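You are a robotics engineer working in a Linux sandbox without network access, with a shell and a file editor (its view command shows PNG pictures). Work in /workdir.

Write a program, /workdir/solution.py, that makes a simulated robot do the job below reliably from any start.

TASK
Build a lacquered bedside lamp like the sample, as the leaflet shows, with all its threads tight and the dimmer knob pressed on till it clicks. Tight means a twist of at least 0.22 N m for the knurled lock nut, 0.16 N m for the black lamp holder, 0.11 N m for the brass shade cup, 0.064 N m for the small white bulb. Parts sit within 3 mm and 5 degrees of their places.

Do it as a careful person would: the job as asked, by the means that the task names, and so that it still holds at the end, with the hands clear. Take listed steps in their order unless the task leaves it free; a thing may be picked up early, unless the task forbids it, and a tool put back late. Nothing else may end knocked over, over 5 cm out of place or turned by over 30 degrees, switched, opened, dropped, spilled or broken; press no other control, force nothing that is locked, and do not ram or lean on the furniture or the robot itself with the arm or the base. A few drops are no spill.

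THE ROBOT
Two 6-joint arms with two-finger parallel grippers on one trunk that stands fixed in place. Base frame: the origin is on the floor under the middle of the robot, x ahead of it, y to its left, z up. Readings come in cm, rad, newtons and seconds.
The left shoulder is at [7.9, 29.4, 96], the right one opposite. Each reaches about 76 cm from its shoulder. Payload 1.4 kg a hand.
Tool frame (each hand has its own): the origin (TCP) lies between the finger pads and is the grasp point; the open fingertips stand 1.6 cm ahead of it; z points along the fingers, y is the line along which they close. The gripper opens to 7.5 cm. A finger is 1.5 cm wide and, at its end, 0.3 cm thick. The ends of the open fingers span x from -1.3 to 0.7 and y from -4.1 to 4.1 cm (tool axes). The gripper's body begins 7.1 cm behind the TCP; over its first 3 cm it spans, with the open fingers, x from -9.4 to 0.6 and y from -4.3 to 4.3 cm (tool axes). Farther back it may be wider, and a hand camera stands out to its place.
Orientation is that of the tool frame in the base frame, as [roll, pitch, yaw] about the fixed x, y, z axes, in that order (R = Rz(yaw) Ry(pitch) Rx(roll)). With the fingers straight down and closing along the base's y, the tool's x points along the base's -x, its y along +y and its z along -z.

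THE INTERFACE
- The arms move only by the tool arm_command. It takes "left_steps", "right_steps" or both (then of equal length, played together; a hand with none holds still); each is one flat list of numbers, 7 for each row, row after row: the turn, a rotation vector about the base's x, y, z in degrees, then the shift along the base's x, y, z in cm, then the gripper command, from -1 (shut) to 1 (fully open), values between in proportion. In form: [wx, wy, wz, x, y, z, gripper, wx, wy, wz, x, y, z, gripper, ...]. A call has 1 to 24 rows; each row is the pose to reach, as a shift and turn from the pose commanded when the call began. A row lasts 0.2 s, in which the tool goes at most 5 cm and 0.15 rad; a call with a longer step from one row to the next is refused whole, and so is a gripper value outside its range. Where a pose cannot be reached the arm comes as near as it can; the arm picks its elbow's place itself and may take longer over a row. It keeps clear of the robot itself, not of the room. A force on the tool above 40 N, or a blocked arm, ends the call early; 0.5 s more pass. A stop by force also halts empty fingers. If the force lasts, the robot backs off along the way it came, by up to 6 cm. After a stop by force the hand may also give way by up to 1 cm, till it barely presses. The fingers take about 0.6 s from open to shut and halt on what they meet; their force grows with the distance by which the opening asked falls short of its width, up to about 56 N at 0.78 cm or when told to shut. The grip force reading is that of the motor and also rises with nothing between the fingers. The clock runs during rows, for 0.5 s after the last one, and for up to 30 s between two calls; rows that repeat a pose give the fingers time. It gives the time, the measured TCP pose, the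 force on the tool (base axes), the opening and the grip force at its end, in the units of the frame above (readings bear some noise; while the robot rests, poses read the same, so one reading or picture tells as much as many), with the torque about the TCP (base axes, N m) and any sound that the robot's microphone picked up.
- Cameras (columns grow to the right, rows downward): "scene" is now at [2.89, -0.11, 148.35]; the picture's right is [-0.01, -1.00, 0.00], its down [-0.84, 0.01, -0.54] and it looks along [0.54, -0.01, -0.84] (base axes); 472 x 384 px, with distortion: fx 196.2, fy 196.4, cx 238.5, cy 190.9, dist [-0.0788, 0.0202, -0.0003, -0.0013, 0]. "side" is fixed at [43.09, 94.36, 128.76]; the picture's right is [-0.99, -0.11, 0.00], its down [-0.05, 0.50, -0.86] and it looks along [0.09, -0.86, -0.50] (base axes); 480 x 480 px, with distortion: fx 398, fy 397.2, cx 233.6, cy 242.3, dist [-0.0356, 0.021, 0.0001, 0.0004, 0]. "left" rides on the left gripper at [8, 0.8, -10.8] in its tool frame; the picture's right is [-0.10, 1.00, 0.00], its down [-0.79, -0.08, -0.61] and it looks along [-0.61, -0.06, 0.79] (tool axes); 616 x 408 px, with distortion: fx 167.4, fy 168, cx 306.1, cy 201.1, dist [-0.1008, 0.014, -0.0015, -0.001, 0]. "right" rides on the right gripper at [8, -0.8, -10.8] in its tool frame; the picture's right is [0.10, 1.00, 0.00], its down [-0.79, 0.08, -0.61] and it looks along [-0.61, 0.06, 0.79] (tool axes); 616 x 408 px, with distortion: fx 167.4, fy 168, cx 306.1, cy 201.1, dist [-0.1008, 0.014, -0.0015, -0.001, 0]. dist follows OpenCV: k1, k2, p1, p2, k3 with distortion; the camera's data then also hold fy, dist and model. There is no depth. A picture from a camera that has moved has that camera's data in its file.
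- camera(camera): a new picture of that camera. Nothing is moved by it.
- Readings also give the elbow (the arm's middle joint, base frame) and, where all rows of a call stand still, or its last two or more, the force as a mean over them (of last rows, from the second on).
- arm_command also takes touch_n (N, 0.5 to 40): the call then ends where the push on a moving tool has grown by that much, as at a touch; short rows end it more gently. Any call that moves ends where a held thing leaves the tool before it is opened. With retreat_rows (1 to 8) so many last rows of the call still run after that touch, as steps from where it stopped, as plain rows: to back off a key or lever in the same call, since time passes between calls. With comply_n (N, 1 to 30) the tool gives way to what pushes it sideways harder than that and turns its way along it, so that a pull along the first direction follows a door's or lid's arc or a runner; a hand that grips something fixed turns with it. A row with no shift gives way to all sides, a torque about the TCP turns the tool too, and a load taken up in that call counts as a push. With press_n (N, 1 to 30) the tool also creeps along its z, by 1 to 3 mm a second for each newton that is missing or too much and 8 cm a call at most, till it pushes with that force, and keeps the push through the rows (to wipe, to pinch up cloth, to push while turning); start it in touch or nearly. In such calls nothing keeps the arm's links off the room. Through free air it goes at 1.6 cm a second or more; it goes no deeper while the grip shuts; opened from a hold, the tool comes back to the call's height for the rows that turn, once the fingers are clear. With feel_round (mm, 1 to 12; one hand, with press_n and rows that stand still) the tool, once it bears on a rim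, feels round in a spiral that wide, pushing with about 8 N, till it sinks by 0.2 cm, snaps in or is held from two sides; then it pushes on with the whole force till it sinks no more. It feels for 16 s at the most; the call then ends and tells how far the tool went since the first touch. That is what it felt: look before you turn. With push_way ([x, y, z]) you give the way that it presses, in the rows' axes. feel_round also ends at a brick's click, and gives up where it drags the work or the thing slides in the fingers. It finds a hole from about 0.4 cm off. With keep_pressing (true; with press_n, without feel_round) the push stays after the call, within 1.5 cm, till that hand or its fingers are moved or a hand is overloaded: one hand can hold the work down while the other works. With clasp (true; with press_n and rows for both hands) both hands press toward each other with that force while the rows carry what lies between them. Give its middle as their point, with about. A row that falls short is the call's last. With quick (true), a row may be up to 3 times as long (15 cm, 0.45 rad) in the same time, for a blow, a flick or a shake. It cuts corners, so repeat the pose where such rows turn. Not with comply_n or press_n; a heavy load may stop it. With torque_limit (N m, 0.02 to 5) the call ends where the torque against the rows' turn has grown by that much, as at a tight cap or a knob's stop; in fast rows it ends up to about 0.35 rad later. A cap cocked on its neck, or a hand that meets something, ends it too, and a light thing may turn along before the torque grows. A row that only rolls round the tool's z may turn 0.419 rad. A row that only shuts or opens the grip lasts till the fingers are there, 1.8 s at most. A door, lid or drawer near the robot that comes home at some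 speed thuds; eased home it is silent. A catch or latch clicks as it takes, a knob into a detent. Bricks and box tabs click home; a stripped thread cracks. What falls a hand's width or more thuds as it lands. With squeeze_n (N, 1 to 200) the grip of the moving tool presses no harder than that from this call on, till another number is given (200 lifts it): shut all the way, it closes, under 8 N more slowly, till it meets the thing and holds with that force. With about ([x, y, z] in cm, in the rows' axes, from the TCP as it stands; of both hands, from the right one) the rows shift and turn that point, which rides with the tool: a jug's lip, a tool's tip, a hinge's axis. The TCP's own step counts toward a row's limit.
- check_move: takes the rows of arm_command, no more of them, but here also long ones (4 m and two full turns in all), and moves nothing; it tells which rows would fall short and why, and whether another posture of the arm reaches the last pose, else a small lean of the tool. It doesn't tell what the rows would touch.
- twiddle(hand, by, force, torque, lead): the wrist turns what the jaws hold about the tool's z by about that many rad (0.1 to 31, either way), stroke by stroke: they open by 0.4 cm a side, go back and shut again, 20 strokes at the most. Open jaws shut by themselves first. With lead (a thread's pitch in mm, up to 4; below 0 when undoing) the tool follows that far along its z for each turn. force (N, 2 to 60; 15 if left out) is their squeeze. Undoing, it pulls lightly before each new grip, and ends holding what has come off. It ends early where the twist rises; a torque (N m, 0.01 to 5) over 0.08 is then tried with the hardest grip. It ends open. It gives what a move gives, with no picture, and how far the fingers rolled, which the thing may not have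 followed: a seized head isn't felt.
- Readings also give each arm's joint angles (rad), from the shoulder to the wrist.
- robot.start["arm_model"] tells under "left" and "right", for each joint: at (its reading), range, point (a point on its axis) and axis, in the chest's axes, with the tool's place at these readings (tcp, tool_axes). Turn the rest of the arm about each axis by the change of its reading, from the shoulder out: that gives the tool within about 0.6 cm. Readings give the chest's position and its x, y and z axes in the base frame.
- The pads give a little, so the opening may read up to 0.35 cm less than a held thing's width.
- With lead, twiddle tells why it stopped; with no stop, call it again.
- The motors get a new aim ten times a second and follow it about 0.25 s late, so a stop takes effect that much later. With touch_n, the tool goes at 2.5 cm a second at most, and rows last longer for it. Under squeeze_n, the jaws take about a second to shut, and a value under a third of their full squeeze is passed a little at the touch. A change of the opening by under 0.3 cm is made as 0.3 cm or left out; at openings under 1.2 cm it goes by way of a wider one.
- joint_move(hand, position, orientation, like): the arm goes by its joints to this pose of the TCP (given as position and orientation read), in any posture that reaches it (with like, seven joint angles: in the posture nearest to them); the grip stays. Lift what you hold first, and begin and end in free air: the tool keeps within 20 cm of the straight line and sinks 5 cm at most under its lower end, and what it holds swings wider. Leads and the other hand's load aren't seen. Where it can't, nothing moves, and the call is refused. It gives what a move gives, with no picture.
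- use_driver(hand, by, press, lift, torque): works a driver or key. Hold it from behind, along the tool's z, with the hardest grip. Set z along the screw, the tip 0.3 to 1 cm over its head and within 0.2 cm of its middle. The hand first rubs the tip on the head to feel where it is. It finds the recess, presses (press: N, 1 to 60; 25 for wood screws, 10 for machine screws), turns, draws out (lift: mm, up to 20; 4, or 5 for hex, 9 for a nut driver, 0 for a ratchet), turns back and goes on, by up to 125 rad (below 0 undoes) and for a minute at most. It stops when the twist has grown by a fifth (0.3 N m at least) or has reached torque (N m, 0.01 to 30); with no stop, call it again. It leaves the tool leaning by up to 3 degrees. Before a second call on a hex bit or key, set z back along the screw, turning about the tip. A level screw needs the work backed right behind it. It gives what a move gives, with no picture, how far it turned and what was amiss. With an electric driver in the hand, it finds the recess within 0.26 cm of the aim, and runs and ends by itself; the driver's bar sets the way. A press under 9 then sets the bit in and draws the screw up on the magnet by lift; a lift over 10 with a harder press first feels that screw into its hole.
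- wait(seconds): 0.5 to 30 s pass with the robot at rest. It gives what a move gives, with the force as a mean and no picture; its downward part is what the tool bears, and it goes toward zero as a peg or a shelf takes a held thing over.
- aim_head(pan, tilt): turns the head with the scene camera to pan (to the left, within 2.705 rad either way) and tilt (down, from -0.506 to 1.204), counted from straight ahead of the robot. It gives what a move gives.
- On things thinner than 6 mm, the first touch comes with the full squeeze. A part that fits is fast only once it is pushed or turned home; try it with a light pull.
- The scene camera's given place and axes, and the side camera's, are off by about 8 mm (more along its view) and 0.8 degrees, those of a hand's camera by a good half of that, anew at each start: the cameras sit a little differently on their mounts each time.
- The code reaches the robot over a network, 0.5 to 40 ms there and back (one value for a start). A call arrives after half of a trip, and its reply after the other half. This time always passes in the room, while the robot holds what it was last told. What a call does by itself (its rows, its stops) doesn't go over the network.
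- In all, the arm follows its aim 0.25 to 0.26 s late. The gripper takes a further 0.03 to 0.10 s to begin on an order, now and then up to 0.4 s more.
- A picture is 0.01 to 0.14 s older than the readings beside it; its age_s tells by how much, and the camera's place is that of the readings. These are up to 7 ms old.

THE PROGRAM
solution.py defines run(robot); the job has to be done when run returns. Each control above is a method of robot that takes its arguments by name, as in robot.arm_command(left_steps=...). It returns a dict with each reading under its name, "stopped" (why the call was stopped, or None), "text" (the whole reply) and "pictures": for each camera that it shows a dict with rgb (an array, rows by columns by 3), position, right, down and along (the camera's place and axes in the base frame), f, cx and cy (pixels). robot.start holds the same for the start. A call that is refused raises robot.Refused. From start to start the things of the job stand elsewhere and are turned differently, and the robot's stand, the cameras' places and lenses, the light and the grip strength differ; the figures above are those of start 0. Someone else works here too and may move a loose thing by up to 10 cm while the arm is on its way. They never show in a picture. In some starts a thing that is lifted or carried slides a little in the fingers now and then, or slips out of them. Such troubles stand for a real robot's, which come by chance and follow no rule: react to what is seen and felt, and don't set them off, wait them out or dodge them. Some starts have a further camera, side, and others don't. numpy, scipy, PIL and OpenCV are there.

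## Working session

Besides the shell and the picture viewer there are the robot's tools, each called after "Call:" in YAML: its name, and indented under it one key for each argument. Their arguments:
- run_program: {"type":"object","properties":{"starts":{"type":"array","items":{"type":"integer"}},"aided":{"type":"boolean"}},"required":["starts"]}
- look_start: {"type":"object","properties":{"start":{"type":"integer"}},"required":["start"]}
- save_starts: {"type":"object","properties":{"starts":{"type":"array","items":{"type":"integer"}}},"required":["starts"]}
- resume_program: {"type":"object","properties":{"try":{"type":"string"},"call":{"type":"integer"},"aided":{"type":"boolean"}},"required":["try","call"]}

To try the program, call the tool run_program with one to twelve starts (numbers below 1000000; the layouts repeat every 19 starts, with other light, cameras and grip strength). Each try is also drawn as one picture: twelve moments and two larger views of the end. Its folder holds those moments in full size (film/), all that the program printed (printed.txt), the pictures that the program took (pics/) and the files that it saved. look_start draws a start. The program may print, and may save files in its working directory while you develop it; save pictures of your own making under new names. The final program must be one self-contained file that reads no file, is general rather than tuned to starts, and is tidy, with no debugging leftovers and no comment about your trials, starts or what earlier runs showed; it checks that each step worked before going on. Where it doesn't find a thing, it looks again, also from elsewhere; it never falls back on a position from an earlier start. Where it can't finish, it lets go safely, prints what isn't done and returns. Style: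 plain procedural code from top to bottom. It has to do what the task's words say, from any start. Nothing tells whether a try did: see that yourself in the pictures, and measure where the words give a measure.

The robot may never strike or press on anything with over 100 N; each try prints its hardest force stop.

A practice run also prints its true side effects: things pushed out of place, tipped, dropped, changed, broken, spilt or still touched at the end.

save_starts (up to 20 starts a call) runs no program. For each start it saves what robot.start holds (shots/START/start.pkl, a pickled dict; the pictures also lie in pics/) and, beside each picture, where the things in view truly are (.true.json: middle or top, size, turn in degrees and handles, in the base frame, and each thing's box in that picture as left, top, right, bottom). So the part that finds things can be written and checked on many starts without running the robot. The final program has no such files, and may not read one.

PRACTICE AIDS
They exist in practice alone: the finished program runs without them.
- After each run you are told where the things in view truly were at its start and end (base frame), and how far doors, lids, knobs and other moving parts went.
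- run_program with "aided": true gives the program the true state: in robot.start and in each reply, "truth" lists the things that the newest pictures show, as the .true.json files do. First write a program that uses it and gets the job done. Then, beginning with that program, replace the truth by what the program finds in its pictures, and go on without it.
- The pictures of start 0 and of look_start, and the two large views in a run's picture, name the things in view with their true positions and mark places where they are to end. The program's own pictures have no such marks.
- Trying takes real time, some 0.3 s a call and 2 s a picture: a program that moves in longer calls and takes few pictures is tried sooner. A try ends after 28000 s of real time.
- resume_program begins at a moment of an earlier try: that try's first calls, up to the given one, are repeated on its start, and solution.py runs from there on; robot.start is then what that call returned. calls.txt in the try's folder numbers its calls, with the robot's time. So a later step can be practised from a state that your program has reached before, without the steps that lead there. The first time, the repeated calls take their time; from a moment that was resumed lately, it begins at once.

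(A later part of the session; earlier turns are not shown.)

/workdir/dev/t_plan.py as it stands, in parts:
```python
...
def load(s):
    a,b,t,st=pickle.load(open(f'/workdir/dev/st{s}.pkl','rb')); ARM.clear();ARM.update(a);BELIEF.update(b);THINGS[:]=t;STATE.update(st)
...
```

```bash
cd /workdir && cat dev/dbg.py dev/m3.py dev/m2.py dev/build.py dev/off.py dev/t_plan.py dev/show.sh
```

```text
import pickle, time, glob, os
np.set_printoptions(precision=2, suppress=True, linewidth=220)
LOG = []
DEV = dict(calls=0, level=1, shots=0, t0=time.time(), full=open('full.txt', 'w'))
def log(*a, level=1):
    a = [tuple(round(float(y), 2) if isinstance(y, (float, np.floating)) else y for y in x) if isinstance(x, tuple) else round(float(x), 2) if isinstance(x, (float, np.floating)) else x for x in a]
    print(DEV['calls'], *a, file=DEV['full'], flush=True)
    if level <= DEV['level']: print(*a)
def wrap(robot):
    class W:
        start = robot.start
        Refused = robot.Refused
        def __getattr__(self, name):
            def f(**kw):
                r = getattr(robot, name)(**kw)
                DEV['calls'] += 1
                if r.get('truth'): DEV['truth'] = r['truth']
                LOG.append((DEV['calls'], name, kw, {k: v for k, v in r.items() if k not in ('pictures', 'text')}, {h: ARM[h]['command'] for h in ARM}))
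                extra = [l for l in r['text'].split('\n') if l and not l.startswith(('left_', 'right_', 'chest', 'head', 't:', 'taken', 'stops so far', 'left joints', 'right joints'))]
                if extra: log('   >>', DEV['calls'], name, extra)
                return r
            return f
    return W()
def overlay(p, scale=2):
    im = cv2.resize((p['colours']*190).clip(0,255).astype(np.uint8), None, fx=scale, fy=scale, interpolation=cv2.INTER_CUBIC)
    ls = [l for t in placed_things() for l in outlines(p, t['kind'], room_pose(t, p['tools'])[0])]
    if p['camera'] in HANDS: ls += [outline(p, apply(p['tools'][p['camera']][0], f)) for f in fingers(p[p['camera']]['width'])]
    for l in ls:
        if l:
            for u in l[1]: cv2.circle(im, tuple(((u+.5)*scale-.5).round().astype(int).tolist()), int(scale>2), (0,255,255), -1)
    return im[::-1, ::-1] if p['camera'] in HANDS else im
def keep_pictures(shown, pictures=None):
    pictures = pictures or shown
    for p in shown:
        cv2.imwrite(f"o{DEV['calls']:04d}{p['camera'][0]}.jpg", overlay(p)[:, :, ::-1], [cv2.IMWRITE_JPEG_QUALITY, 90])
    if DEV.get('save'):
        pickle.dump(([{k: v for k, v in p.items() if k not in ('colours', 'known', 'gaps')} for p in pictures], ARM, BELIEF, THINGS, {k: v for k, v in STATE.items() if k not in ('robot', 'sites')}), open(f"p{DEV['calls']:04d}.pkl", 'wb'))
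def checkpoint(tag):
    log('== checkpoint', tag, 'call', DEV['calls'], 't', STATE['reply']['t'], 'real', round(time.time() - DEV['t0']))
    pickle.dump((ARM, BELIEF, THINGS, {k: v for k, v in STATE.items() if k not in ('robot', 'sites')}), open(f"ck{DEV['calls']}.pkl", 'wb'))
def restore(robot, run, call):
    a, b, t, s = pickle.load(open(f'/workdir/runs/{run}/ck{call}.pkl', 'rb'))
    ARM.update(a); BELIEF.update(b); THINGS[:] = t; STATE.update(s); STATE['robot'] = robot; DEV['calls'] = call
def dump():
    pickle.dump(LOG, open('log.pkl', 'wb'))
def true(word):
    T = DEV.get('truth') or []
    T = T['things'] if isinstance(T, dict) else T
    return [{k: v for k, v in t.items() if k not in ('name', 'box', 'size')} for t in T if word in t['name']]
HALF={'nut':0.43,'holder':1.7,'cup':0.7,'bulb':2.8,'shade':3.9,'crown':1.05,'knob':0.55}
def probe(thing):
    if not DEV.get('probe'): return ''
    STATE['robot'].camera(camera='scene')
    return [(t['centre'], t['yaw'], t['tilt']) for t in true('amber' if thing['kind']=='shade' else thing['kind'].split()[-1])]
def follow_truth(thing):
    if DEV.get('probe') and thing['kind'] in ('cup','bulb'):
        t=probe(thing)
        if t and t[0][0][2]<90: raise RuntimeError('fell')
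        if t:
            z=t[0][0][2]-HALF[thing['kind']]-74
            k=THREADS[thing['kind']]
            if thing['kind'] not in DEV: DEV[thing['kind']]=1; THREADS[thing['kind']]=(k[0],z+.015,*k[2:]); thing['anchor']=frame(z*UP)
            elif abs(z-thing['anchor'][2,3])>0.12: thing['anchor']=frame(z*UP)
def overload(hand,thing,angle,friction):
    if thing['kind'] in DEV.get('overload',()):
        tw=[]
        try:
            for k in range(1,12):
                swing(hand,thing,[angle-2*k+1,angle-2*k],45)
                tw.append(twist_on_lamp(hand)-np.polyval(friction,angle-2*k))
                log('    over',tw[-1],probe(thing))
                if tw[-1]>0.42 or 'crack' in STATE['reply']['text']: break
        except Trouble as t: log(t)
def run(robot):
    robot = wrap(robot); DEV['save'] = True; DEV['level'] = 0; DEV['probe']=True; DEV['windows']=25
    set_up_arms(robot); reset_belief()
    try:
        survey(); checkpoint('survey')
        log('missing', [t['kind'] for t in THINGS if t['anchor'] is None])
        if on_lamp(0)[1]>-2: DEV['overload']=('cup','bulb')
        def shade():
            rim=pose_of(first('cup'))[2,3]+1.4; set_in(first('shade'),rim,rim-1.1,52)
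        def crown():
            rim=pose_of(first('shade'))[2,3]+7.8; set_in(first('crown'),rim,rim-0.4,48)
        for name,step in (('knob',lambda:fit_knob(first('knob'))),('holder',lambda:screw_on(first('holder'))),('cup',lambda:screw_on(first('cup'))),('bulb',lambda:screw_on(first('bulb'))),('shade',shade),('crown',crown)):
            DEV['sinks']=3 if name in('cup','bulb','shade') else 1
            try: step(); checkpoint(name)
            except Trouble as t:
                log('TROUBLE',name,t,level=0)
                if name!='knob': break
                for h in HANDS:
                    if first('knob')['on']==h: lose(first('knob')); set_jaws(h,7.5)
    except RuntimeError as e: print(e)
    finally:
        dump()
def tr(*words):
    STATE['robot'].camera(camera='scene')
    return [(t['centre'][2], t['yaw'], t['tilt']) for w in words for t in true(w)]
HALF={'nut':0.43,'holder':1.7,'cup':0.7,'bulb':2.8}
def set_level(thing):
    t=true(thing['kind'])
    if t: thing['anchor']=frame((t[0]['centre'][2]-HALF[thing['kind']]-74)*UP); BELIEF['mean'][BELIEF['names']==thing['name']]=0
def start_thread(hand,thing,top,depths):
    word=thing['kind']
    carry_over(hand,thing,top)
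    for attempt in range(5):
        watch(other(hand),min(top,ROD_TOP+3))
        if word=='bulb':
            for _ in range(2):
                look(*HANDS); log('bulb',value(thing['name']),room_pose(thing)[0][:3,2],true('bulb'),true('holder'))
                glide(hand,upright_pose(pose_of(thing),rod_point(top+.7),shoulder_bearing(hand,rod_point(0))))
        line_up(hand,thing,top,0.07*np.sqrt(attempt)*level_way(137.5*attempt)); log(true(word))
        for d in depths:
            sink(hand, room_pose(thing)[0][2, 3] - rod_point(top-d)[2])
            sunk=rod_point(top)-room_pose(thing)[0][:3,3]
            log('sunk',sunk,(ARM[hand]["command"] - ARM[hand]["motor"])[1] * 1000,tr(word))
            if sunk[2]<d-0.35:
                if word!='holder' or attempt: wiggle(hand,0.8)
                sunk=rod_point(top)-room_pose(thing)[0][:3,3]; log('  wiggled',sunk,tr(word))
                if sunk[2]<d-0.35: break
        look(other(hand))
        park(other(hand))
        T=raised(tool_now(hand),-0.5); c=rod_point(0)
        trace(hand,[turn_about(c,np.radians(a)*UP)@T for a in ramp(-40,3)])
        z=tool_now(hand)[2,3]; log('turned',rod_point(top)-room_pose(thing)[0][:3,3],tr(word))
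        sink(hand,-0.9); rise=tool_now(hand)[2,3]-z; log('pulled',rise,tr(word))
        if rise<0.4: break
        glide(hand,upright_pose(pose_of(thing),rod_point(top+.8),shoulder_bearing(hand,c)))
    else: raise RuntimeError('no start')
    set_jaws(hand,GRIPS[word][0]+1.3); log('released',tr(word))
    put(thing,frame((room_pose(thing)[0][2,3]-74)*UP),[.04,.04,.1,0,0,0],'base'); set_level(thing)
    glide(hand,turning_pose(thing,heading_of(hand)))
def run_down(hand,thing,squeeze):
    word=thing['kind']; tw=[]
    for k in range(40):
        swing(hand,thing,48); e0=tool_now(hand)[:3,3]-turning_pose(thing,heading_of(hand))[:3,3]
        try: swing(hand,thing,-48,squeeze)
        except Trouble as t: log('slipped'); set_jaws(hand,GRIPS[word][0]+1.3); break
        r=STATE['reply']; tw.append(twist_on_lamp(hand))
        log(k,r['t'],e0,ARM[hand]['width'],tw[-1],r[hand+'_gripper_force'],tr(word)); set_level(thing)
        if k>2 and tw[-1]>np.median(tw)+0.07: break
def meantwist(hand):
    o=[]
    for _ in range(3):
        read(STATE['robot'].wait(seconds=1.0)); o.append(round(twist_on_lamp(hand),3))
    return o
def tighten(hand,thing,squeezes):
    word=thing['kind']
    for s in [None]+squeezes:
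        swing(hand,thing,35)
        try: swing(hand,thing,10,s,2.5)
        except Trouble as t: log('slipped',s); set_jaws(hand,GRIPS[word][0]+1.3); continue
        log(' T',s,STATE['reply'][hand+'_gripper_force'],twist_on_lamp(hand),meantwist(hand),tr(word,'cone'))
    set_jaws(hand,GRIPS[word][0]+1.3); log('open',tr(word,'cone'))
    glide(hand,tool_now(hand)@frame([0,0,-6]))
def run(robot):
    robot = wrap(robot); DEV['save'] = True; DEV['level']=1
    restore(robot, '017_start0', 331)
    try:
        for kind,top,depths,squeeze,squeezes in (('nut',ROD_TOP,(.6,1.5),15,[15,22,30,40,56]),('holder',ROD_TOP,(.7,),12,[12,18,25,33,45]),
                ('cup',22.0,(.6,1.2,1.8,2.4,3),6,[6,9,13,18,25]),('bulb',22.0,(.6,1.2,1.8),7,[7,10,14,20,28,40,56])):
            thing=first(kind)
            plan=plan_grip(thing,rod_point(top+1.5)); hand=plan[0]
            pick(thing,*plan)
            start_thread(hand,thing,top,depths)
            run_down(hand,thing,squeeze)
            tighten(hand,thing,squeezes)
            checkpoint(kind+' tight')
    finally:
        dump()
"""python3 dev/build.py [main.py] : dev build with that main; without: the final build"""
import sys, glob, re
src=''.join(open(f).read() for f in sorted(glob.glob('/workdir/src/*.py')))
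if len(sys.argv)>1:
    src+=open('/workdir/dev/dbg.py').read()+'\n'+open(sys.argv[1]).read()
else:
    src=''.join(l for l in src.splitlines(True) if not l.rstrip().endswith('#D'))
compile(src,'solution.py','exec')
open('/workdir/solution.py','w').write(src)
"""offline harness: loads src/*.py, replays pictures of a logged run"""
import sys, glob, pickle, json, time
sys.path.insert(0,'/workdir/dev')
for f in sorted(glob.glob('/workdir/src/*.py')): exec(compile(open(f).read(),f,'exec'),globals())
from camlib import truth
from PIL import Image
np.set_printoptions(precision=3,suppress=True,linewidth=220)
class Fake:
    pass
def survey_pictures(s):
    L=pickle.load(open(glob.glob(f'/workdir/runs/00[89]_start{s}')[0]+'/log.pkl','rb'))
    r=Fake(); r.start=L['start']; ARM.clear(); THINGS.clear(); STATE.clear(); STATE['calibrated']=False
    set_up_arms(r); reset_belief(); pics=[]
    for name,kw,rep in L['log']:
        if name=='camera': pics.append(develop(rep['pictures'][kw['camera']],kw['camera']))
        else: read(rep)
    return pics
def tile(ims,cols,out='/workdir/v/m.png'):
    h=max(i.shape[0] for i in ims);w=max(i.shape[1] for i in ims)
    W=np.zeros((h*((len(ims)+cols-1)//cols),w*cols,3),np.uint8)
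    for k,i in enumerate(ims): W[k//cols*h:k//cols*h+i.shape[0],k%cols*w:k%cols*w+i.shape[1]]=i
    Image.fromarray(W).save(out)
COL=dict(red=(255,0,0),yellow=(255,255,0),green=(0,255,0),blue=(0,0,255),black=(255,0,255),white=(0,255,255))
def kind_of(n):
    for k in KINDS:
        if k in n and not (k=='shade' and 'amber' not in n): return k
def check(s):
    P=[];Q=[];bad=[]
    for T in truth(s):
        k=kind_of(T['name']);c=np.array(T['centre'][:2])
        cand=[apply(pose_of(t),[0,0,2.8*(k=='bulb')])[:2] for t in placed_things() if t['kind']==k]
        d=[np.linalg.norm(p-c) for p in cand]
        if not d or min(d)>3: bad.append(k);continue
        P.append(cand[np.argmin(d)]);Q.append(c)
    P=np.array(P);Q=np.array(Q);A=np.c_[np.tile(np.eye(2),(len(P),1)),((P-P.mean(0))[:,::-1]*[-1,1]).ravel(),(P-P.mean(0)).ravel()]
    x=np.linalg.lstsq(A,(Q-P).ravel(),rcond=None)[0];e=(Q-P).ravel()-A@x
    return bad+[t['kind'] for t in THINGS if t['anchor'] is None],x,np.abs(e).max().round(2),e.std().round(3)
def draw(p,scale=1):
    im=cv2.resize((p['colours']*190).clip(0,255).astype(np.uint8),None,fx=scale,fy=scale,interpolation=cv2.INTER_CUBIC)
    ls=[l for t in placed_things() for l in outlines(p,t['kind'],room_pose(t,p["tools"])[0])]
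    if p['camera'] in HANDS: ls+=[outline(p,apply(p['tools'][p['camera']][0],f)) for f in fingers(p[p['camera']]['width'])]
    for l in ls:
        if l:
            for u in l[1]: cv2.circle(im,tuple(((u+.5)*scale-.5).round().astype(int).tolist()),int(scale>2),(0,255,255),-1)
    return im[::-1,::-1] if p['camera'] in HANDS else im
def load_state(f):
    """loads pNNNN.pkl: returns pictures, restores the state"""
    pics,a,b,t,s=pickle.load(open(f,'rb'))
    ARM.clear();ARM.update(a);BELIEF.update(b);THINGS[:]=t;STATE.update(s)
    for p in pics: p['colours']=p['rgb'].astype(np.float32)/ARM.get(p['camera'],STATE)['white']
    return pics
def rect(p,P,half=2.5,n=300,marks=(),gain=190,grid=False):
    """upright view of the plane through P facing the camera; marks: list of 3D point arrays"""
    C=p['pose'][:3,3];d=P-C;D=np.linalg.norm(d);d=d/D
    r=np.cross(d,[0,0,1]);r/=np.linalg.norm(r);u=np.cross(d,r)
    g=np.linspace(-half,half,n);X,Y=np.meshgrid(g,g)
    uv=project(p,P+X[...,None]*r+Y[...,None]*u).astype(np.float32)
    im=(cv2.remap(p['colours'],uv[...,0],uv[...,1],cv2.INTER_CUBIC)*gain).clip(0,255).astype(np.uint8)
    for M in marks:
        M=np.atleast_2d(M);V=(M-C)*(D/((M-C)@d))[:,None]+C-P
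        for x,y in zip(V@r,V@u): cv2.circle(im,(int(round((x/half+1)*(n-1)/2)),int(round((y/half+1)*(n-1)/2))),1,(0,255,255),-1)
    return im
def marks_of(p,t):
    return [l[0] for l in outlines(p,t['kind'],room_pose(t,p['tools'])[0]) if l]
def log(*a,level=1): print(*a)
import sys; sys.path.insert(0,'/workdir/dev')
from off import *
DEV={}
def log(*a,level=1): pass
def load(s):
    a,b,t,st=pickle.load(open(f'/workdir/dev/st{s}.pkl','rb')); ARM.clear();ARM.update(a);BELIEF.update(b);THINGS[:]=t;STATE.update(st)
if __name__=='__main__':
  for s in map(int,sys.argv[1:]):
    load(s); out=[]; t0=time.time()
    for t in THINGS[:17]:
        k=t['kind']
        if t['anchor'] is None: out.append(k+' MISSING'); continue
        place,liked={'cup':(on_lamp(24.2),44),'bulb':(on_lamp(24.2),75),'shade':(on_lamp(28.5),52),'crown':(on_lamp(30.5),48),'knob':(on_lamp(5,np.array([-4.6,0,0])),50)}.get(k,(on_lamp(21.5),42))
        if k=='knob': pass
        o=grip_options(t); p=plan_grip(t,o,place,liked)
        if p: out.append(f"{k[:4]}:{p[0][0]}{p[1]}/{wrapped(p[2]-shoulder_bearing(p[0],waist_of(t))):.0f}")
        else:
            try:
                g,tool=plan_shift(t,o); out.append(f"[{k} SHIFT {g[0][0]}{g[1]}/{wrapped(g[2]-shoulder_bearing(g[0],waist_of(t))):.0f} {waist_of(t)[:2].round()}->{tool[:3,3].round()}]")
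            except Trouble as e: out.append(f"[{k} NONE {len(o)} {waist_of(t)[:2].round()}]")
        lose(t)
    print(s,on_lamp(0)[:2].round(),*out,round(time.time()-t0))
#!/bin/bash
# show.sh RUN [from] [to]
grep -v "settle\|via\|  watch\|\['stops so far: [0-9]*'\]$" /workdir/runs/$1/full.txt | awk -v a=${2:-0} -v b=${3:-99999} '$1>=a && $1<=b' | sed 's/np.float64//g; s/\(\.[0-9][0-9]\)[0-9]\{3,\}/\1/g' | cut -c1-${W:-200}
```

View /workdir/start0/pics/000_scene.png

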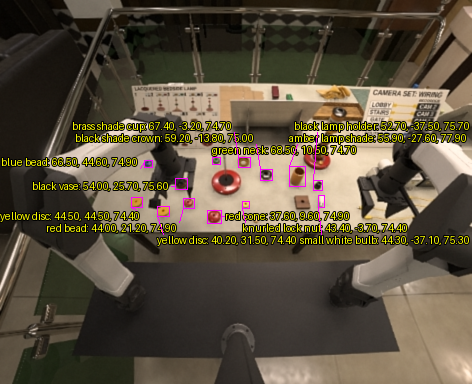

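```bash
cd /workdir && W=170 dev/show.sh 022_start0 0 9999 | cut -c1-170 | awk 'NR<=170'
```

```text
31 == checkpoint survey call 31 t 52.2 real 155
31 missing []
41   pin 0.29 [-4.6   0.08  2.5 ]
41   pin [-4.6   0.08  2.5 ] [None, None, None, None]
41   plan knob 15 (0.2, 'right', 48, 36.37)
43   hover (0.59, 36) [ 0.04 -0.  ] 1.0
45   low (0.62, 28) [ 0.04 -0.  ]
49   gripped True 1.9 36.8 [0.77 0.   1.57] [-0.75  0.   -0.66]
51   lifted None 1.9 [0. 0. 0. 0. 0. 0.]
60   over None (0.92, 28) (0.46, 6) (0.73, 29) [ 0.03 -0.    0.03  0.    0.   -0.  ] [50.28  4.45 77.14] 0.35 [-0.01 -0.01]
64    truth [] [{'centre': [52.7, -37.5, 75.7], 'yaw': 28.0, 'tilt': 0, 'foot_top_z': [74.0, 77.4]}]
66   sunk [0.12 0.13 0.01] 29.77 []
68   sunk [0.1  0.13 0.23] 24.35 []
70   rest [0.1  0.1  0.01] 24.63 []
74   placed None [0. 0. 0.] [54.91  4.39 74.  ] 0.94 []
81    press 4 [1.5, 1.8, 4.0] [-0.18  0.33  0.49  2.2  -1.23  1.17] [50.19  4.34 77.73] []
83    press 7 [0.2, 0.4, 7.0] [ 0.43  2.43  0.78  3.56 -3.51  1.28] [50.13  4.3  77.58] []
85    press 10 [1.6, 1.8, 9.8] [-0.13  3.32  4.3   1.82 -5.55  0.81] [50.02  4.26 77.42] []
86    >> 86 arm_command ['heard: snap']
87    press 13 [0.0, 0.3, 12.3] [ 2.43  5.38  4.15 16.94  1.08  1.9 ] [49.85  3.93 77.13] []
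89    press 16 [-1.9, -1.4, 15.7] [-0.41  6.09  4.21 20.14 -3.28  0.42] [49.75  3.93 77.04] []
91    press 19 [0.1, 0.5, 18.4] [ 0.54  6.89 12.41 18.37 -5.49 -0.58] [49.54  3.74 76.74] []
93    press 22 [-1.3, -0.7, 20.0] [ 0.77  8.49 12.2  21.3  -6.34 -0.02] [49.48  3.7  76.62] []
95    press 25 [-0.6, -1.4, 23.5] [ 1.23 15.    9.54 32.13  0.78  0.22] [49.31  3.43 76.21] []
97    press 28 [0.8, 0.5, 23.9] [ 1.62 20.15 10.76 38.1  -0.11 -0.1 ] [49.14  3.25 75.84] []
98    >> 98 arm_command ['stops so far: 1', 'stopped in row 3 (right hand): the arm was blocked (hand on something outside); the commanded pose is now the measured one']
100 TROUBLE knob stopped in row 3 (right hand): the arm was blocked (hand on something outside); the commanded pose is now the measured one
100   plan holder 11 (0.0, 'right', 44, -9.87)
103   hover (0.66, 46) [0.03 0.02] 1.0
105   low (0.69, 15) [0.03 0.02]
109   gripped True 2.96 37.9 [0.98 0.   1.73] [-0.7   0.   -0.72]
111   lifted (0.95, 11) 2.96 [-0.  0. -0.  0. -0. -0.]
119   over (0.79, 18) (0.88, 34) (0.82, 27) (0.78, 17) [-0.04 -0.    0.03  0.    0.    0.  ] [54.88  4.43 93.5 ] 0.19 [0.01 0.  ]
126    truth [{'centre': [55.0, 5.0, 95.9], 'yaw': 72.0, 'tilt': 0, 'foot_top_z': [94.1, 97.6]}] [{'centre': [55.0, 5.0, 95.9], 'yaw': 72.0, 'tilt': 0, 'foot_top_z': [94.
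128   sunk [0.   0.03 0.23] 22.49 [([55.0, 5.0, 95.0], 72.0, 1)]
130   sunk [-0.01  0.06  0.35] 22.9 [([55.0, 5.0, 94.9], 72.0, 0)]
132   rest [-0.01  0.06  0.06] 18.69 [([55.0, 5.0, 94.9], 72.0, 0)]
135   turned [-0.    0.05  0.37] [([55.0, 5.0, 94.9], 37.0, 0)]
137   pulled 0.23 [([55.0, 5.0, 94.9], 37.0, 0)]
143    stroke 259.1 994.0 [-0.04 -0.02 -0.24] 3.11 0.15 
145    stroke 269.4 886.0 [-0.01 -0.05 -0.24] 2.99 0.19 
147    stroke 279.2 778.0 [-0.02 -0.05 -0.28] 3.01 0.21 
149    stroke 289.0 670.0 [ 0.01 -0.05 -0.29] 3.01 0.18 
151    stroke 298.8 562.0 [-0.02 -0.1  -0.38] 2.99 0.2 
153    stroke 309.3 454.0 [-0.05 -0.05 -0.4 ] 2.99 0.22 
155    stroke 319.3 346.0 [-0.06 -0.1  -0.4 ] 3.03 0.21 
157    stroke 329.3 238.0 [-0.03 -0.06 -0.38] 3.06 0.19 
159    stroke 339.6 130.0 [-0.04 -0.03 -0.4 ] 3.01 0.18 
161    stroke 347.4 22.0 [-0.02  0.   -0.38] 2.98 0.11 
171    free [0.08 0.1  0.06 0.06 0.06 0.1  0.12 0.12 0.08]
185    tight -28 [0.   0.   0.06 0.03 0.03 0.04 0.02 0.03 0.12 0.15 0.2  0.2  0.25 0.25] [([54.8, 5.4, 94.5], 81.0, 0)]
191   lamp [54.67  4.79 74.  ] {'cone 0': ((0.81), 36), 'disc 1': ((0.80), 36), 'green bead 2': ((0.86), 36), 'spacer 3': ((0.59), 36), 'vase 4': ((0.80), 29), 'spacer 5'
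191 == checkpoint holder call 191 t 391.1 real 533
191   plan cup 12 (0.4, 'right', 48, 23.02)
193   hover (0.49, 36) [0.05 0.05] 0.95
195   low (0.56, 36) [0.04 0.07]
207   gripped True 5.64 36.1 [0.76 0.   1.59] [-0.74  0.   -0.67]
209   lifted (0.7, 26) 5.64 [-0.05 -0.01 -0.04  0.   -0.   -0.  ]
216   over (0.46, 19) (0.83, 34) (0.5, 20) (0.82, 14) [-0.05  0.   -0.05  0.   -0.01 -0.  ] [54.65  4.83 96.2 ] 0.24 [0.02 0.02]
233   over (0.5, 19) (0.85, 34) (0.52, 20) (0.85, 11) [-0.09  0.01 -0.08  0.   -0.01 -0.  ] [54.68  4.86 96.2 ] 0.29 [ 0.01 -0.01]
240    truth [{'centre': [54.9, 5.5, 97.6], 'yaw': 4.0, 'tilt': 2, 'foot_top_z': [96.7, 98.4]}] [{'centre': [54.8, 5.4, 94.5], 'yaw': 81.0, 'tilt': 0, 'foot_top_z': [92.8
242   sunk [0.02 0.07 0.92] 16.6 [([54.8, 5.5, 95.9], 4.0, 0)]
244   rest [ 0.08  0.08 -0.91] 25.18 [([54.8, 5.4, 95.3], 3.0, 0)]
246   rest [ 0.08  0.08 -0.88] 36.22 [([54.8, 5.4, 95.3], 3.0, 0)]
249   turned [0.07 0.11 1.64] [([54.8, 5.4, 95.3], -32.0, 0)]
251   pulled 0.16 [([54.8, 5.4, 95.3], -33.0, 0)]
258    stroke 491.7 454.0 [-0.06 -0.07 -0.13] 5.61 0.19 [([54.8, 5.4, 95.2], -125.0, 0)]
262    stroke 501.9 346.0 [-0.06 -0.08 -0.07] 5.87 0.13 [([54.8, 5.3, 95.2], 143.0, 0)]
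266    stroke 512.0 238.0 [-0.13 -0.08 -0.1 ] 5.59 0.17 [([54.8, 5.3, 95.1], 55.0, 0)]
270    stroke 522.3 130.0 [-0.09 -0.08  0.02] 5.81 0.13 [([54.8, 5.3, 95.1], -43.0, 0)]
274    stroke 530.4 22.0 [-0.05 -0.06  0.04] 5.87 0.14 [([54.8, 5.3, 95.1], -58.0, 0)]
285    free [0.13 0.09 0.09 0.04 0.08 0.08 0.11 0.08 0.13]
297    window [ 0.    0.    0.03  0.    0.06  0.05  0.02  0.03  0.01  0.01 -0.   -0.02] [([54.8, 5.3, 95.0], -125.0, 0)]
310    window [ 0.    0.    0.02  0.05  0.04  0.02 -0.01  0.03  0.02  0.05  0.02 -0.03] [([54.8, 5.3, 95.0], 167.0, 0)]
322    window [ 0.    0.    0.    0.01  0.03  0.01 -0.01  0.04  0.02  0.01  0.03] [([54.8, 5.3, 94.9], 98.0, 0)]
334    window [ 0.    0.    0.02  0.    0.04 -0.01  0.03  0.02  0.03  0.    0.  ] [([54.8, 5.3, 94.9], 29.0, 0)]
347    window [ 0.    0.    0.04  0.01  0.04  0.04 -0.03  0.02  0.05 -0.01  0.01  0.02] [([54.8, 5.3, 94.9], -39.0, 0)]
360    window [0.   0.   0.02 0.04 0.01 0.05 0.03 0.03 0.03 0.01 0.03 0.  ] [([54.8, 5.3, 94.8], -110.0, 0)]
372    window [ 0.    0.   -0.03  0.04  0.02  0.03  0.01  0.02  0.03  0.03  0.06] [([54.8, 5.3, 94.8], -179.0, 0)]
385    window [ 0.    0.   -0.01  0.03  0.03  0.03  0.    0.06  0.07  0.03 -0.   -0.01] [([54.8, 5.3, 94.7], 111.0, 0)]
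400    window [0.   0.   0.03 0.04 0.05 0.03 0.04 0.01 0.05 0.05 0.06 0.03 0.03 0.01] [([54.8, 5.4, 94.7], 32.0, 0)]
410    tight 7 [ 0.    0.   -0.01  0.12  0.17  0.17  0.17  0.2   0.21] [([54.8, 5.4, 94.7], 9.0, 0)]
412     over 0.2 [([54.8, 5.4, 94.7], 7.0, 0)]
414     over 0.24 [([54.8, 5.4, 94.7], 5.0, 0)]
416     over 0.2 [([54.8, 5.4, 94.7], 2.0, 0)]
418     over 0.25 [([54.8, 5.4, 94.7], 1.0, 0)]
420     over 0.23 [([54.8, 5.4, 94.7], -2.0, 0)]
422     over 0.26 [([54.8, 5.3, 94.7], -3.0, 0)]
424     over 0.3 [([54.8, 5.3, 94.7], -5.0, 0)]
426     over 0.3 [([54.8, 5.3, 94.7], -7.0, 0)]
428     over 0.33 [([54.8, 5.3, 94.7], -9.0, 0)]
430     over 0.33 [([54.8, 5.3, 94.7], -11.0, 0)]
432     over 0.32 [([54.8, 5.3, 94.7], -13.0, 0)]
439   lamp [54.66  4.77 74.  ] {'cone 0': ((0.81), 36), 'disc 1': ((0.75), 36), 'green bead 2': ((0.83), 36), 'spacer 3': ((0.57), 36), 'vase 4': ((0.86), 29), 'spacer 5'
439 == checkpoint cup call 439 t 748.5 real 967
439   plan bulb 13 (0.5, 'right', -16, -28.0)
442   bulb 2.1 [ 44.81 -38.19  75.3 ] (array([ 44.46, -37.73,  75.3 ]), -20.0)
444   low None [0. 0.]
450   gripped True 2.58 20.9 [3.3  0.   2.02] [-0.96  0.   -0.28]
452   lifted (0.68, 37) 2.58 [-0.21 -0.01  0.02  0.    0.01 -0.01]
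460   over (0.54, 35) (0.85, 34) (0.47, 37) None [-0.2  -0.02 -0.01  0.01  0.01 -0.02] [54.67  4.79 96.2 ] 0.27 [-0.    0.01]
468    truth [{'centre': [54.7, 5.4, 99.8], 'yaw': -135.0, 'tilt': 2, 'foot_top_z': [96.9, 102.6]}] [{'centre': [54.8, 5.3, 94.5], 'yaw': 65.0, 'tilt': 0, 'foot_top_z': [
470   sunk [-0.04  0.07  0.2 ] 25.31 [([54.8, 5.4, 98.8], -135.0, 1)]
472   sunk [ 0.02 -0.03  0.2 ] 24.74 [([54.8, 5.4, 98.8], -135.0, 1)]
474   sunk [ 0.   -0.05  0.17] 24.45 [([54.8, 5.4, 98.8], -135.0, 1)]
478   over (0.57, 36) (0.8, 34) (0.53, 38) None [-0.21 -0.02 -0.01  0.01  0.02 -0.03] [54.67  4.8  96.2 ] 0.07 [-0.    0.01]
479    truth [{'centre': [54.7, 5.5, 99.7], 'yaw': -134.0, 'tilt': 2, 'foot_top_z': [96.9, 102.6]}] [{'centre': [54.8, 5.3, 94.5], 'yaw': 65.0, 'tilt': 0, 'foot_top_z': [
481   sunk [ 0.05 -0.08  0.12] 25.82 [([54.7, 5.5, 98.9], -134.0, 1)]
483   sunk [ 0.07 -0.13  0.13] 25.32 [([54.7, 5.5, 98.9], -134.0, 1)]
485   sunk [ 0.05 -0.12  0.19] 24.24 [([54.8, 5.4, 98.8], -134.0, 1)]
489   over (0.51, 36) (0.83, 34) (0.5, 39) None [-0.21 -0.03  0.    0.01  0.03 -0.03] [54.67  4.8  96.2 ] 0.17 [0.   0.01]
490    truth [{'centre': [54.8, 5.3, 99.6], 'yaw': -135.0, 'tilt': 1, 'foot_top_z': [96.8, 102.4]}] [{'centre': [54.8, 5.3, 94.5], 'yaw': 65.0, 'tilt': 0, 'foot_top_z': [
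492   sunk [-0.   0.1  0.2] 25.17 [([54.8, 5.3, 98.8], -135.0, 1)]
494   sunk [0.03 0.05 0.52] 19.42 [([54.8, 5.3, 98.4], -134.0, 0)]
496   rest [ 0.05  0.03 -1.11] 31.7 [([54.8, 5.3, 98.4], -134.0, 0)]
499   turned [-0.04  0.08  0.61] [([54.8, 5.3, 98.4], -169.0, 0)]
501   pulled 0.13 [([54.8, 5.3, 98.4], -169.0, 0)]
508    stroke 858.7 454.0 [-0.02  0.   -0.16] 2.6 0.21 [([54.8, 5.3, 98.3], 83.0, 0)]
512    stroke 869.6 346.0 [-0.07 -0.02 -0.2 ] 2.62 0.17 [([54.8, 5.3, 98.2], -25.0, 0)]
516    stroke 879.9 238.0 [-0.01 -0.05 -0.15] 2.62 0.17 [([54.8, 5.3, 98.2], -135.0, 0)]
520    stroke 890.4 130.0 [-0.08 -0.02 -0.27] 2.58 0.14 [([54.8, 5.3, 98.1], 118.0, 0)]
531    free [0.1  0.12 0.06 0.09 0.09 0.12 0.07 0.12 0.13]
542    window [ 0.    0.    0.02  0.02 -0.    0.    0.01 -0.01 -0.02 -0.02 -0.  ] [([54.8, 5.3, 98.0], 47.0, 0)]
554    window [ 0.    0.    0.01  0.03  0.03 -0.01 -0.03 -0.03  0.02  0.01  0.02] [([54.8, 5.3, 98.0], -24.0, 0)]
566    window [ 0.    0.   -0.04  0.   -0.02  0.02 -0.01  0.01 -0.02  0.03 -0.01] [([54.8, 5.3, 97.9], -95.0, 0)]
578    window [ 0.    0.    0.03  0.    0.03  0.01 -0.   -0.02 -0.01  0.02  0.01] [([54.8, 5.3, 97.8], -166.0, 0)]
591    window [ 0.    0.    0.07 -0.    0.01 -0.02 -0.    0.01 -0.01 -0.01  0.01 -0.01] [([54.8, 5.3, 97.8], 119.0, 0)]
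603    window [ 0.    0.   -0.01 -0.01  0.02  0.04  0.   -0.    0.04  0.01 -0.02] [([54.8, 5.3, 97.7], 48.0, 0)]
616    window [ 0.    0.    0.05 -0.01  0.02  0.01  0.02  0.01 -0.02 -0.03  0.   -0.01] [([54.8, 5.3, 97.7], -26.0, 0)]
628    window [ 0.    0.    0.01  0.02  0.03  0.04 -0.03 -0.02  0.03  0.03 -0.  ] [([54.8, 5.3, 97.6], -97.0, 0)]
641    tight -7 [ 0.    0.    0.02  0.06  0.05  0.11  0.08 -0.    0.12  0.13  0.44  0.45] [([54.7, 5.5, 97.6], -137.0, 0)]
643     over 0.54 [([54.6, 5.5, 97.6], -139.0, 0)]
650   lamp [54.52  4.96 74.  ] {'cone 0': ((0.82), 36), 'disc 1': ((0.80), 36), 'green bead 2': ((0.85), 36), 'spacer 3': ((0.56), 36), 'vase 4': ((0.82), 29), 'spacer 5'
650 == checkpoint bulb call 650 t 1076.5 real 1291
650   plan shade 14 (0.73, 'right', 52, 2.19)
652   hover (0.66, 36) [-0.01  0.03] 1.0
654   low (0.67, 36) [-0.02  0.02]
660   gripped True 4.91 20.8 [3.26 0.   3.54] [-0.78  0.   -0.62]
662   lifted (0.71, 19) 4.91 [-0.08  0.01 -0.01 -0.    0.    0.  ]
670   over (0.6, 12) (0.84, 34) (0.42, 9) None [-0.1   0.01  0.02 -0.    0.    0.  ] [54.51  4.97 95.37] 0.12 [0.01 0.01]
674    truth [{'centre': [54.7, 5.5, 100.2], 'yaw': -74.0, 'tilt': 0, 'foot_top_z': [96.3, 104.1]}, {'centre': [59.2, -13.8, 75.0], 'yaw': 63.0, 'tilt': 0, 'foot_top_z': 
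676   sunk [0.02 0.01 0.59] 17.81 [([54.7, 5.5, 98.7], -74.0, 1)]
678   rest [ 0.04  0.04 -0.11] 25.55 [([54.8, 5.6, 98.3], -74.0, 2)]
680   rest [ 0.    0.04 -0.13] 23.15 [([54.8, 5.6, 98.3], -74.0, 2)]
682   rest [-0.01  0.03 -0.13] 23.58 [([54.8, 5.6, 98.3], -74.0, 2)]
686   placed (0.66, 12) [-0. -0. -0.] [54.52  4.98 74.  ] 1.0 [{'centre': [54.7, 5.5, 98.3], 'yaw': -74.0, 'tilt': 0, 'foot_top_z': [94.4, 102.2]}, {'centre': [59.2, -13.
686 == checkpoint shade call 686 t 1125.3 real 1340
686   plan crown 16 (2.25, 'right', 48, 16.48)
689   hover (0.55, 36) [0.12 0.08] 0.76
691   low (0.52, 36) [0.18 0.08]
697   gripped True 5.63 33.0 [0.99 0.   1.78] [-0.74  0.   -0.67]
699   lifted (0.62, 27) 5.63 [ 0.01 -0.    0.01 -0.   -0.    0.  ]
705   over None (0.89, 34) (0.36, 15) None [ 0.01  0.01 -0.   -0.   -0.    0.  ] [ 54.53   5.   102.2 ] 0.26 [0.01 0.  ]
706    truth [{'centre': [54.4, 5.4, 104.1], 'yaw': 82.0, 'tilt': 1, 'foot_top_z': [103.1, 105.2]}] [{'centre': [54.6, 5.5, 94.5], 'yaw': 61.0, 'tilt': 0, 'foot_top_z': [
708   sunk [-0.04 -0.1   0.56] 19.96 [([54.6, 5.6, 102.6], 82.0, 2)]
710   rest [-0.05 -0.17  0.21] 19.68 [([54.6, 5.6, 102.6], 82.0, 2)]
714   placed None [0. 0. 0.] [54.52  4.99 74.  ] 0.0 [{'centre': [54.6, 5.6, 102.5], 'yaw': 82.0, 'tilt': 0, 'foot_top_z': [101.5, 103.6]}]
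714 == checkpoint crown call 714 t 1165.8 real 1377
```

```bash
cd /workdir && for s in 2 6; do echo == $s; W=150 dev/show.sh 022_start$s 0 9999 | grep -v "over\|truth\|hover\|low\|press\|plan\|lifted" | cut -c1-130 | sed -n 8,52p; done; python3 - <<'E'
import pickle
a=pickle.load(open('/workdir/dev/st0.pkl','rb'))[0]
print(a['left']['range'], a['left']['at'])
print(a['left']['point'].round(1), a['left']['axis'].round(2))
E
```

```text
== 2
74   placed None [0. 0. 0.] [50.15 -0.16 74.  ] 1.0 []
89    >> 89 arm_command ['heard: snap']
101    >> 101 arm_command ['stops so far: 1', 'stopped in row 3 (right hand): the arm was blocked (hand on something outside); the
103 TROUBLE knob stopped in row 3 (right hand): the arm was blocked (hand on something outside); the commanded pose is now the mea
115   gripped True 3.02 34.9 [1.03 0.   1.77] [-0.7   0.   -0.72]
135   sunk [0.03 0.06 0.35] 28.45 [([50.0, 0.0, 94.9], -9.0, 0)]
137   rest [0.03 0.05 0.05] 29.21 [([50.0, 0.0, 94.9], -9.0, 0)]
140   turned [-0.06 -0.    0.4 ] [([50.0, 0.0, 94.9], -40.0, 0)]
142   pulled 0.06 [([50.0, 0.0, 94.9], -40.0, 0)]
147    stroke 256.6 994.0 [-0.03  0.05  0.05] 3.14 0.13 
149    stroke 266.4 886.0 [-0.04  0.06  0.13] 3.11 0.14 
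151    stroke 276.3 778.0 [-0.05  0.07  0.21] 3.02 0.18 
153    stroke 286.9 670.0 [-0.05  0.07  0.22] 3.0 0.17 
155    stroke 297.3 562.0 [0.01 0.06 0.2 ] 3.02 0.12 
157    stroke 307.3 454.0 [-0.    0.08  0.12] 3.02 0.13 
159    stroke 317.4 346.0 [0.05 0.04 0.14] 3.02 0.11 
161    stroke 327.6 238.0 [0.06 0.03 0.18] 3.0 0.1 
163    stroke 337.5 130.0 [0.05 0.04 0.23] 3.0 0.08 
165    stroke 346.1 22.0 [0.05 0.05 0.2 ] 2.97 0.13 
175    free [0.09 0.1  0.14 0.13 0.06 0.06 0.07 0.08 0.03]
193    window [ 0.    0.    0.07  0.07  0.07  0.09  0.11  0.11  0.07  0.09  0.08  0.1   0.11  0.03  0.02 -0.    0.04  0.12] [([49.
199    tight 21 [0.   0.   0.18 0.24 0.27 0.27] [([49.0, -1.8, 94.5], -26.0, 0)]
205   lamp [50.24 -0.45 74.  ] {'cone 0': ((0.82), 36), 'disc 1': ((0.90), 36), 'green bead 2': ((0.83), 36), 'spacer 3': ((0.85),
205 TROUBLE holder the lamp is not where it was
== 6
75   sunk [-0.08  0.01 -0.15] 29.81 []
84   sunk [ 0.07 -0.17 -0.13] 34.97 []
86   sunk [ 0.   -0.08 -0.15] 32.79 []
88   sunk [-0.04 -0.04 -0.14] 30.89 []
96   sunk [ 0.16 -0.02  0.24] 25.07 []
98   rest [ 0.14 -0.01  0.13] 21.75 []
102   placed None [0. 0. 0.] [43.85  4.79 74.  ] 1.0 []
120    >> 120 arm_command ["left hand out of reach, approached as far as the arm can: row 1 (row 1: the arm would meet the robot's
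121 TROUBLE knob the left arm fell short of its place
131   gripped True 3.08 41.0 [0.7  0.   1.71] [-0.69  0.   -0.72]
148   sunk [-0.01  0.03  0.45] 23.02 [([45.0, 5.0, 94.9], -9.0, 0)]
150   rest [-0.01  0.02  0.15] 23.35 [([45.0, 5.0, 94.9], -9.0, 0)]
153   turned [-0.02  0.05  0.45] [([45.0, 5.0, 94.9], -45.0, 0)]
155   pulled 0.2 [([45.0, 5.0, 94.9], -45.0, 0)]
160    stroke 288.6 994.0 [ 0.05 -0.07  0.11] 3.1 0.18 
162    stroke 298.1 886.0 [ 0.02 -0.08  0.09] 3.12 0.14 
164    stroke 307.7 778.0 [ 0.03 -0.08  0.13] 3.15 0.13 
166    stroke 317.3 670.0 [ 0.02 -0.13  0.17] 3.15 0.13 
168    stroke 327.0 562.0 [-0.01 -0.15  0.12] 3.12 0.11 
170    stroke 336.8 454.0 [ 0.02 -0.19  0.17] 3.0 0.14 
172    stroke 346.0 346.0 [ 0.03 -0.15  0.15] 3.0 0.14 
174    stroke 355.4 238.0 [ 0.04 -0.12  0.14] 3.0 0.14 
176    stroke 365.0 130.0 [ 0.03 -0.12  0.12] 3.0 0.12 
178    stroke 372.5 22.0 [-0.02 -0.14  0.11] 3.0 0.18 
188    free [0.12 0.11 0.1  0.12 0.06 0.09 0.14 0.11 0.12]
206    window [ 0.    0.    0.09  0.06  0.07  0.08  0.05  0.08  0.07  0.11  0.1   0.09  0.07 -0.01 -0.01 -0.03  0.02  0.03] [([43.
212    tight 21 [0.   0.   0.21 0.22 0.26 0.28] [([43.1, 4.9, 94.5], -20.0, 0)]
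218   lamp [41.96  4.71 74.  ] {'cone 0': ((0.74), 36), 'green bead 2': ((0.69), 36), 'vase 4': ((0.48), 36), 'neck 9': ((0.81), 3
218 == checkpoint holder call 218 t 430.5 real 591
227   gripped True 5.75 40.6 [1.05 0.   1.79] [-0.65  0.   -0.76]
251   sunk [-0.01 -0.03  0.23] 24.6 [([43.2, 4.9, 96.7], 142.0, 3)]
253   sunk [0.02 0.09 0.64] 17.55 [([43.1, 4.8, 96.2], 142.0, 3)]
255   rest [ 0.05  0.07 -1.09] 17.15 [([43.2, 4.9, 95.5], 142.0, 4)]
257   rest [ 0.05  0.07 -1.02] 33.5 [([43.2, 4.9, 95.4], 142.0, 4)]
260   turned [0.05 0.01 1.52] [([43.2, 4.9, 95.4], 107.0, 3)]
262   pulled 1.11 [([43.2, 4.9, 96.4], 106.0, 3)]
282   sunk [-0.05 -0.07  0.12] 28.23 [([43.2, 5.0, 96.9], 143.0, 1)]
284   sunk [-0.06 -0.06  0.15] 26.75 [([43.2, 5.0, 96.9], 143.0, 1)]
286   sunk [-0.06 -0.08  0.16] 26.22 [([43.2, 5.0, 96.9], 143.0, 1)]
296   sunk [ 0.04 -0.1   0.14] 32.02 [([43.1, 5.1, 96.8], 143.0, 1)]
298   sunk [ 0.03 -0.11  0.17] 31.08 [([43.1, 5.1, 96.8], 143.0, 1)]
300   sunk [ 0.03 -0.13  0.17] 30.51 [([43.1, 5.1, 96.8], 143.0, 1)]
314   sunk [-0.02  0.08  0.83] 15.87 [([43.2, 4.9, 96.1], 143.0, 2)]
316   rest [ 0.06  0.12 -0.95] 24.2 [([43.2, 4.9, 95.4], 143.0, 3)]
318   rest [ 0.1   0.07 -0.9 ] 36.07 [([43.2, 4.9, 95.4], 143.0, 3)]
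[[-2.58309  3.01942]
 [-1.53589  2.05949]
 [ 0.03491  3.05433]
 [-1.53589  1.53589]
 [ 0.03491  3.10669]
 [-2.05949  2.05949]] [0.31643 0.28065 1.56521 1.2891  1.57987 0.30875]
[[ 6.  30.  -4.1]
 [ 7.9 29.4  0. ]
 [14.8 27.1 25.4]
 [38.8 19.3 24.5]
 [42.6 18.  17.1]
 [38.9 19.3 13.6]] [[ 0.    0.   -1.  ]
 [ 0.31  0.95  0.  ]
 [ 0.31  0.95  0.  ]
 [ 0.31  0.95  0.  ]
 [ 0.95 -0.31  0.01]
 [-0.01 -0.01  1.  ]]
```

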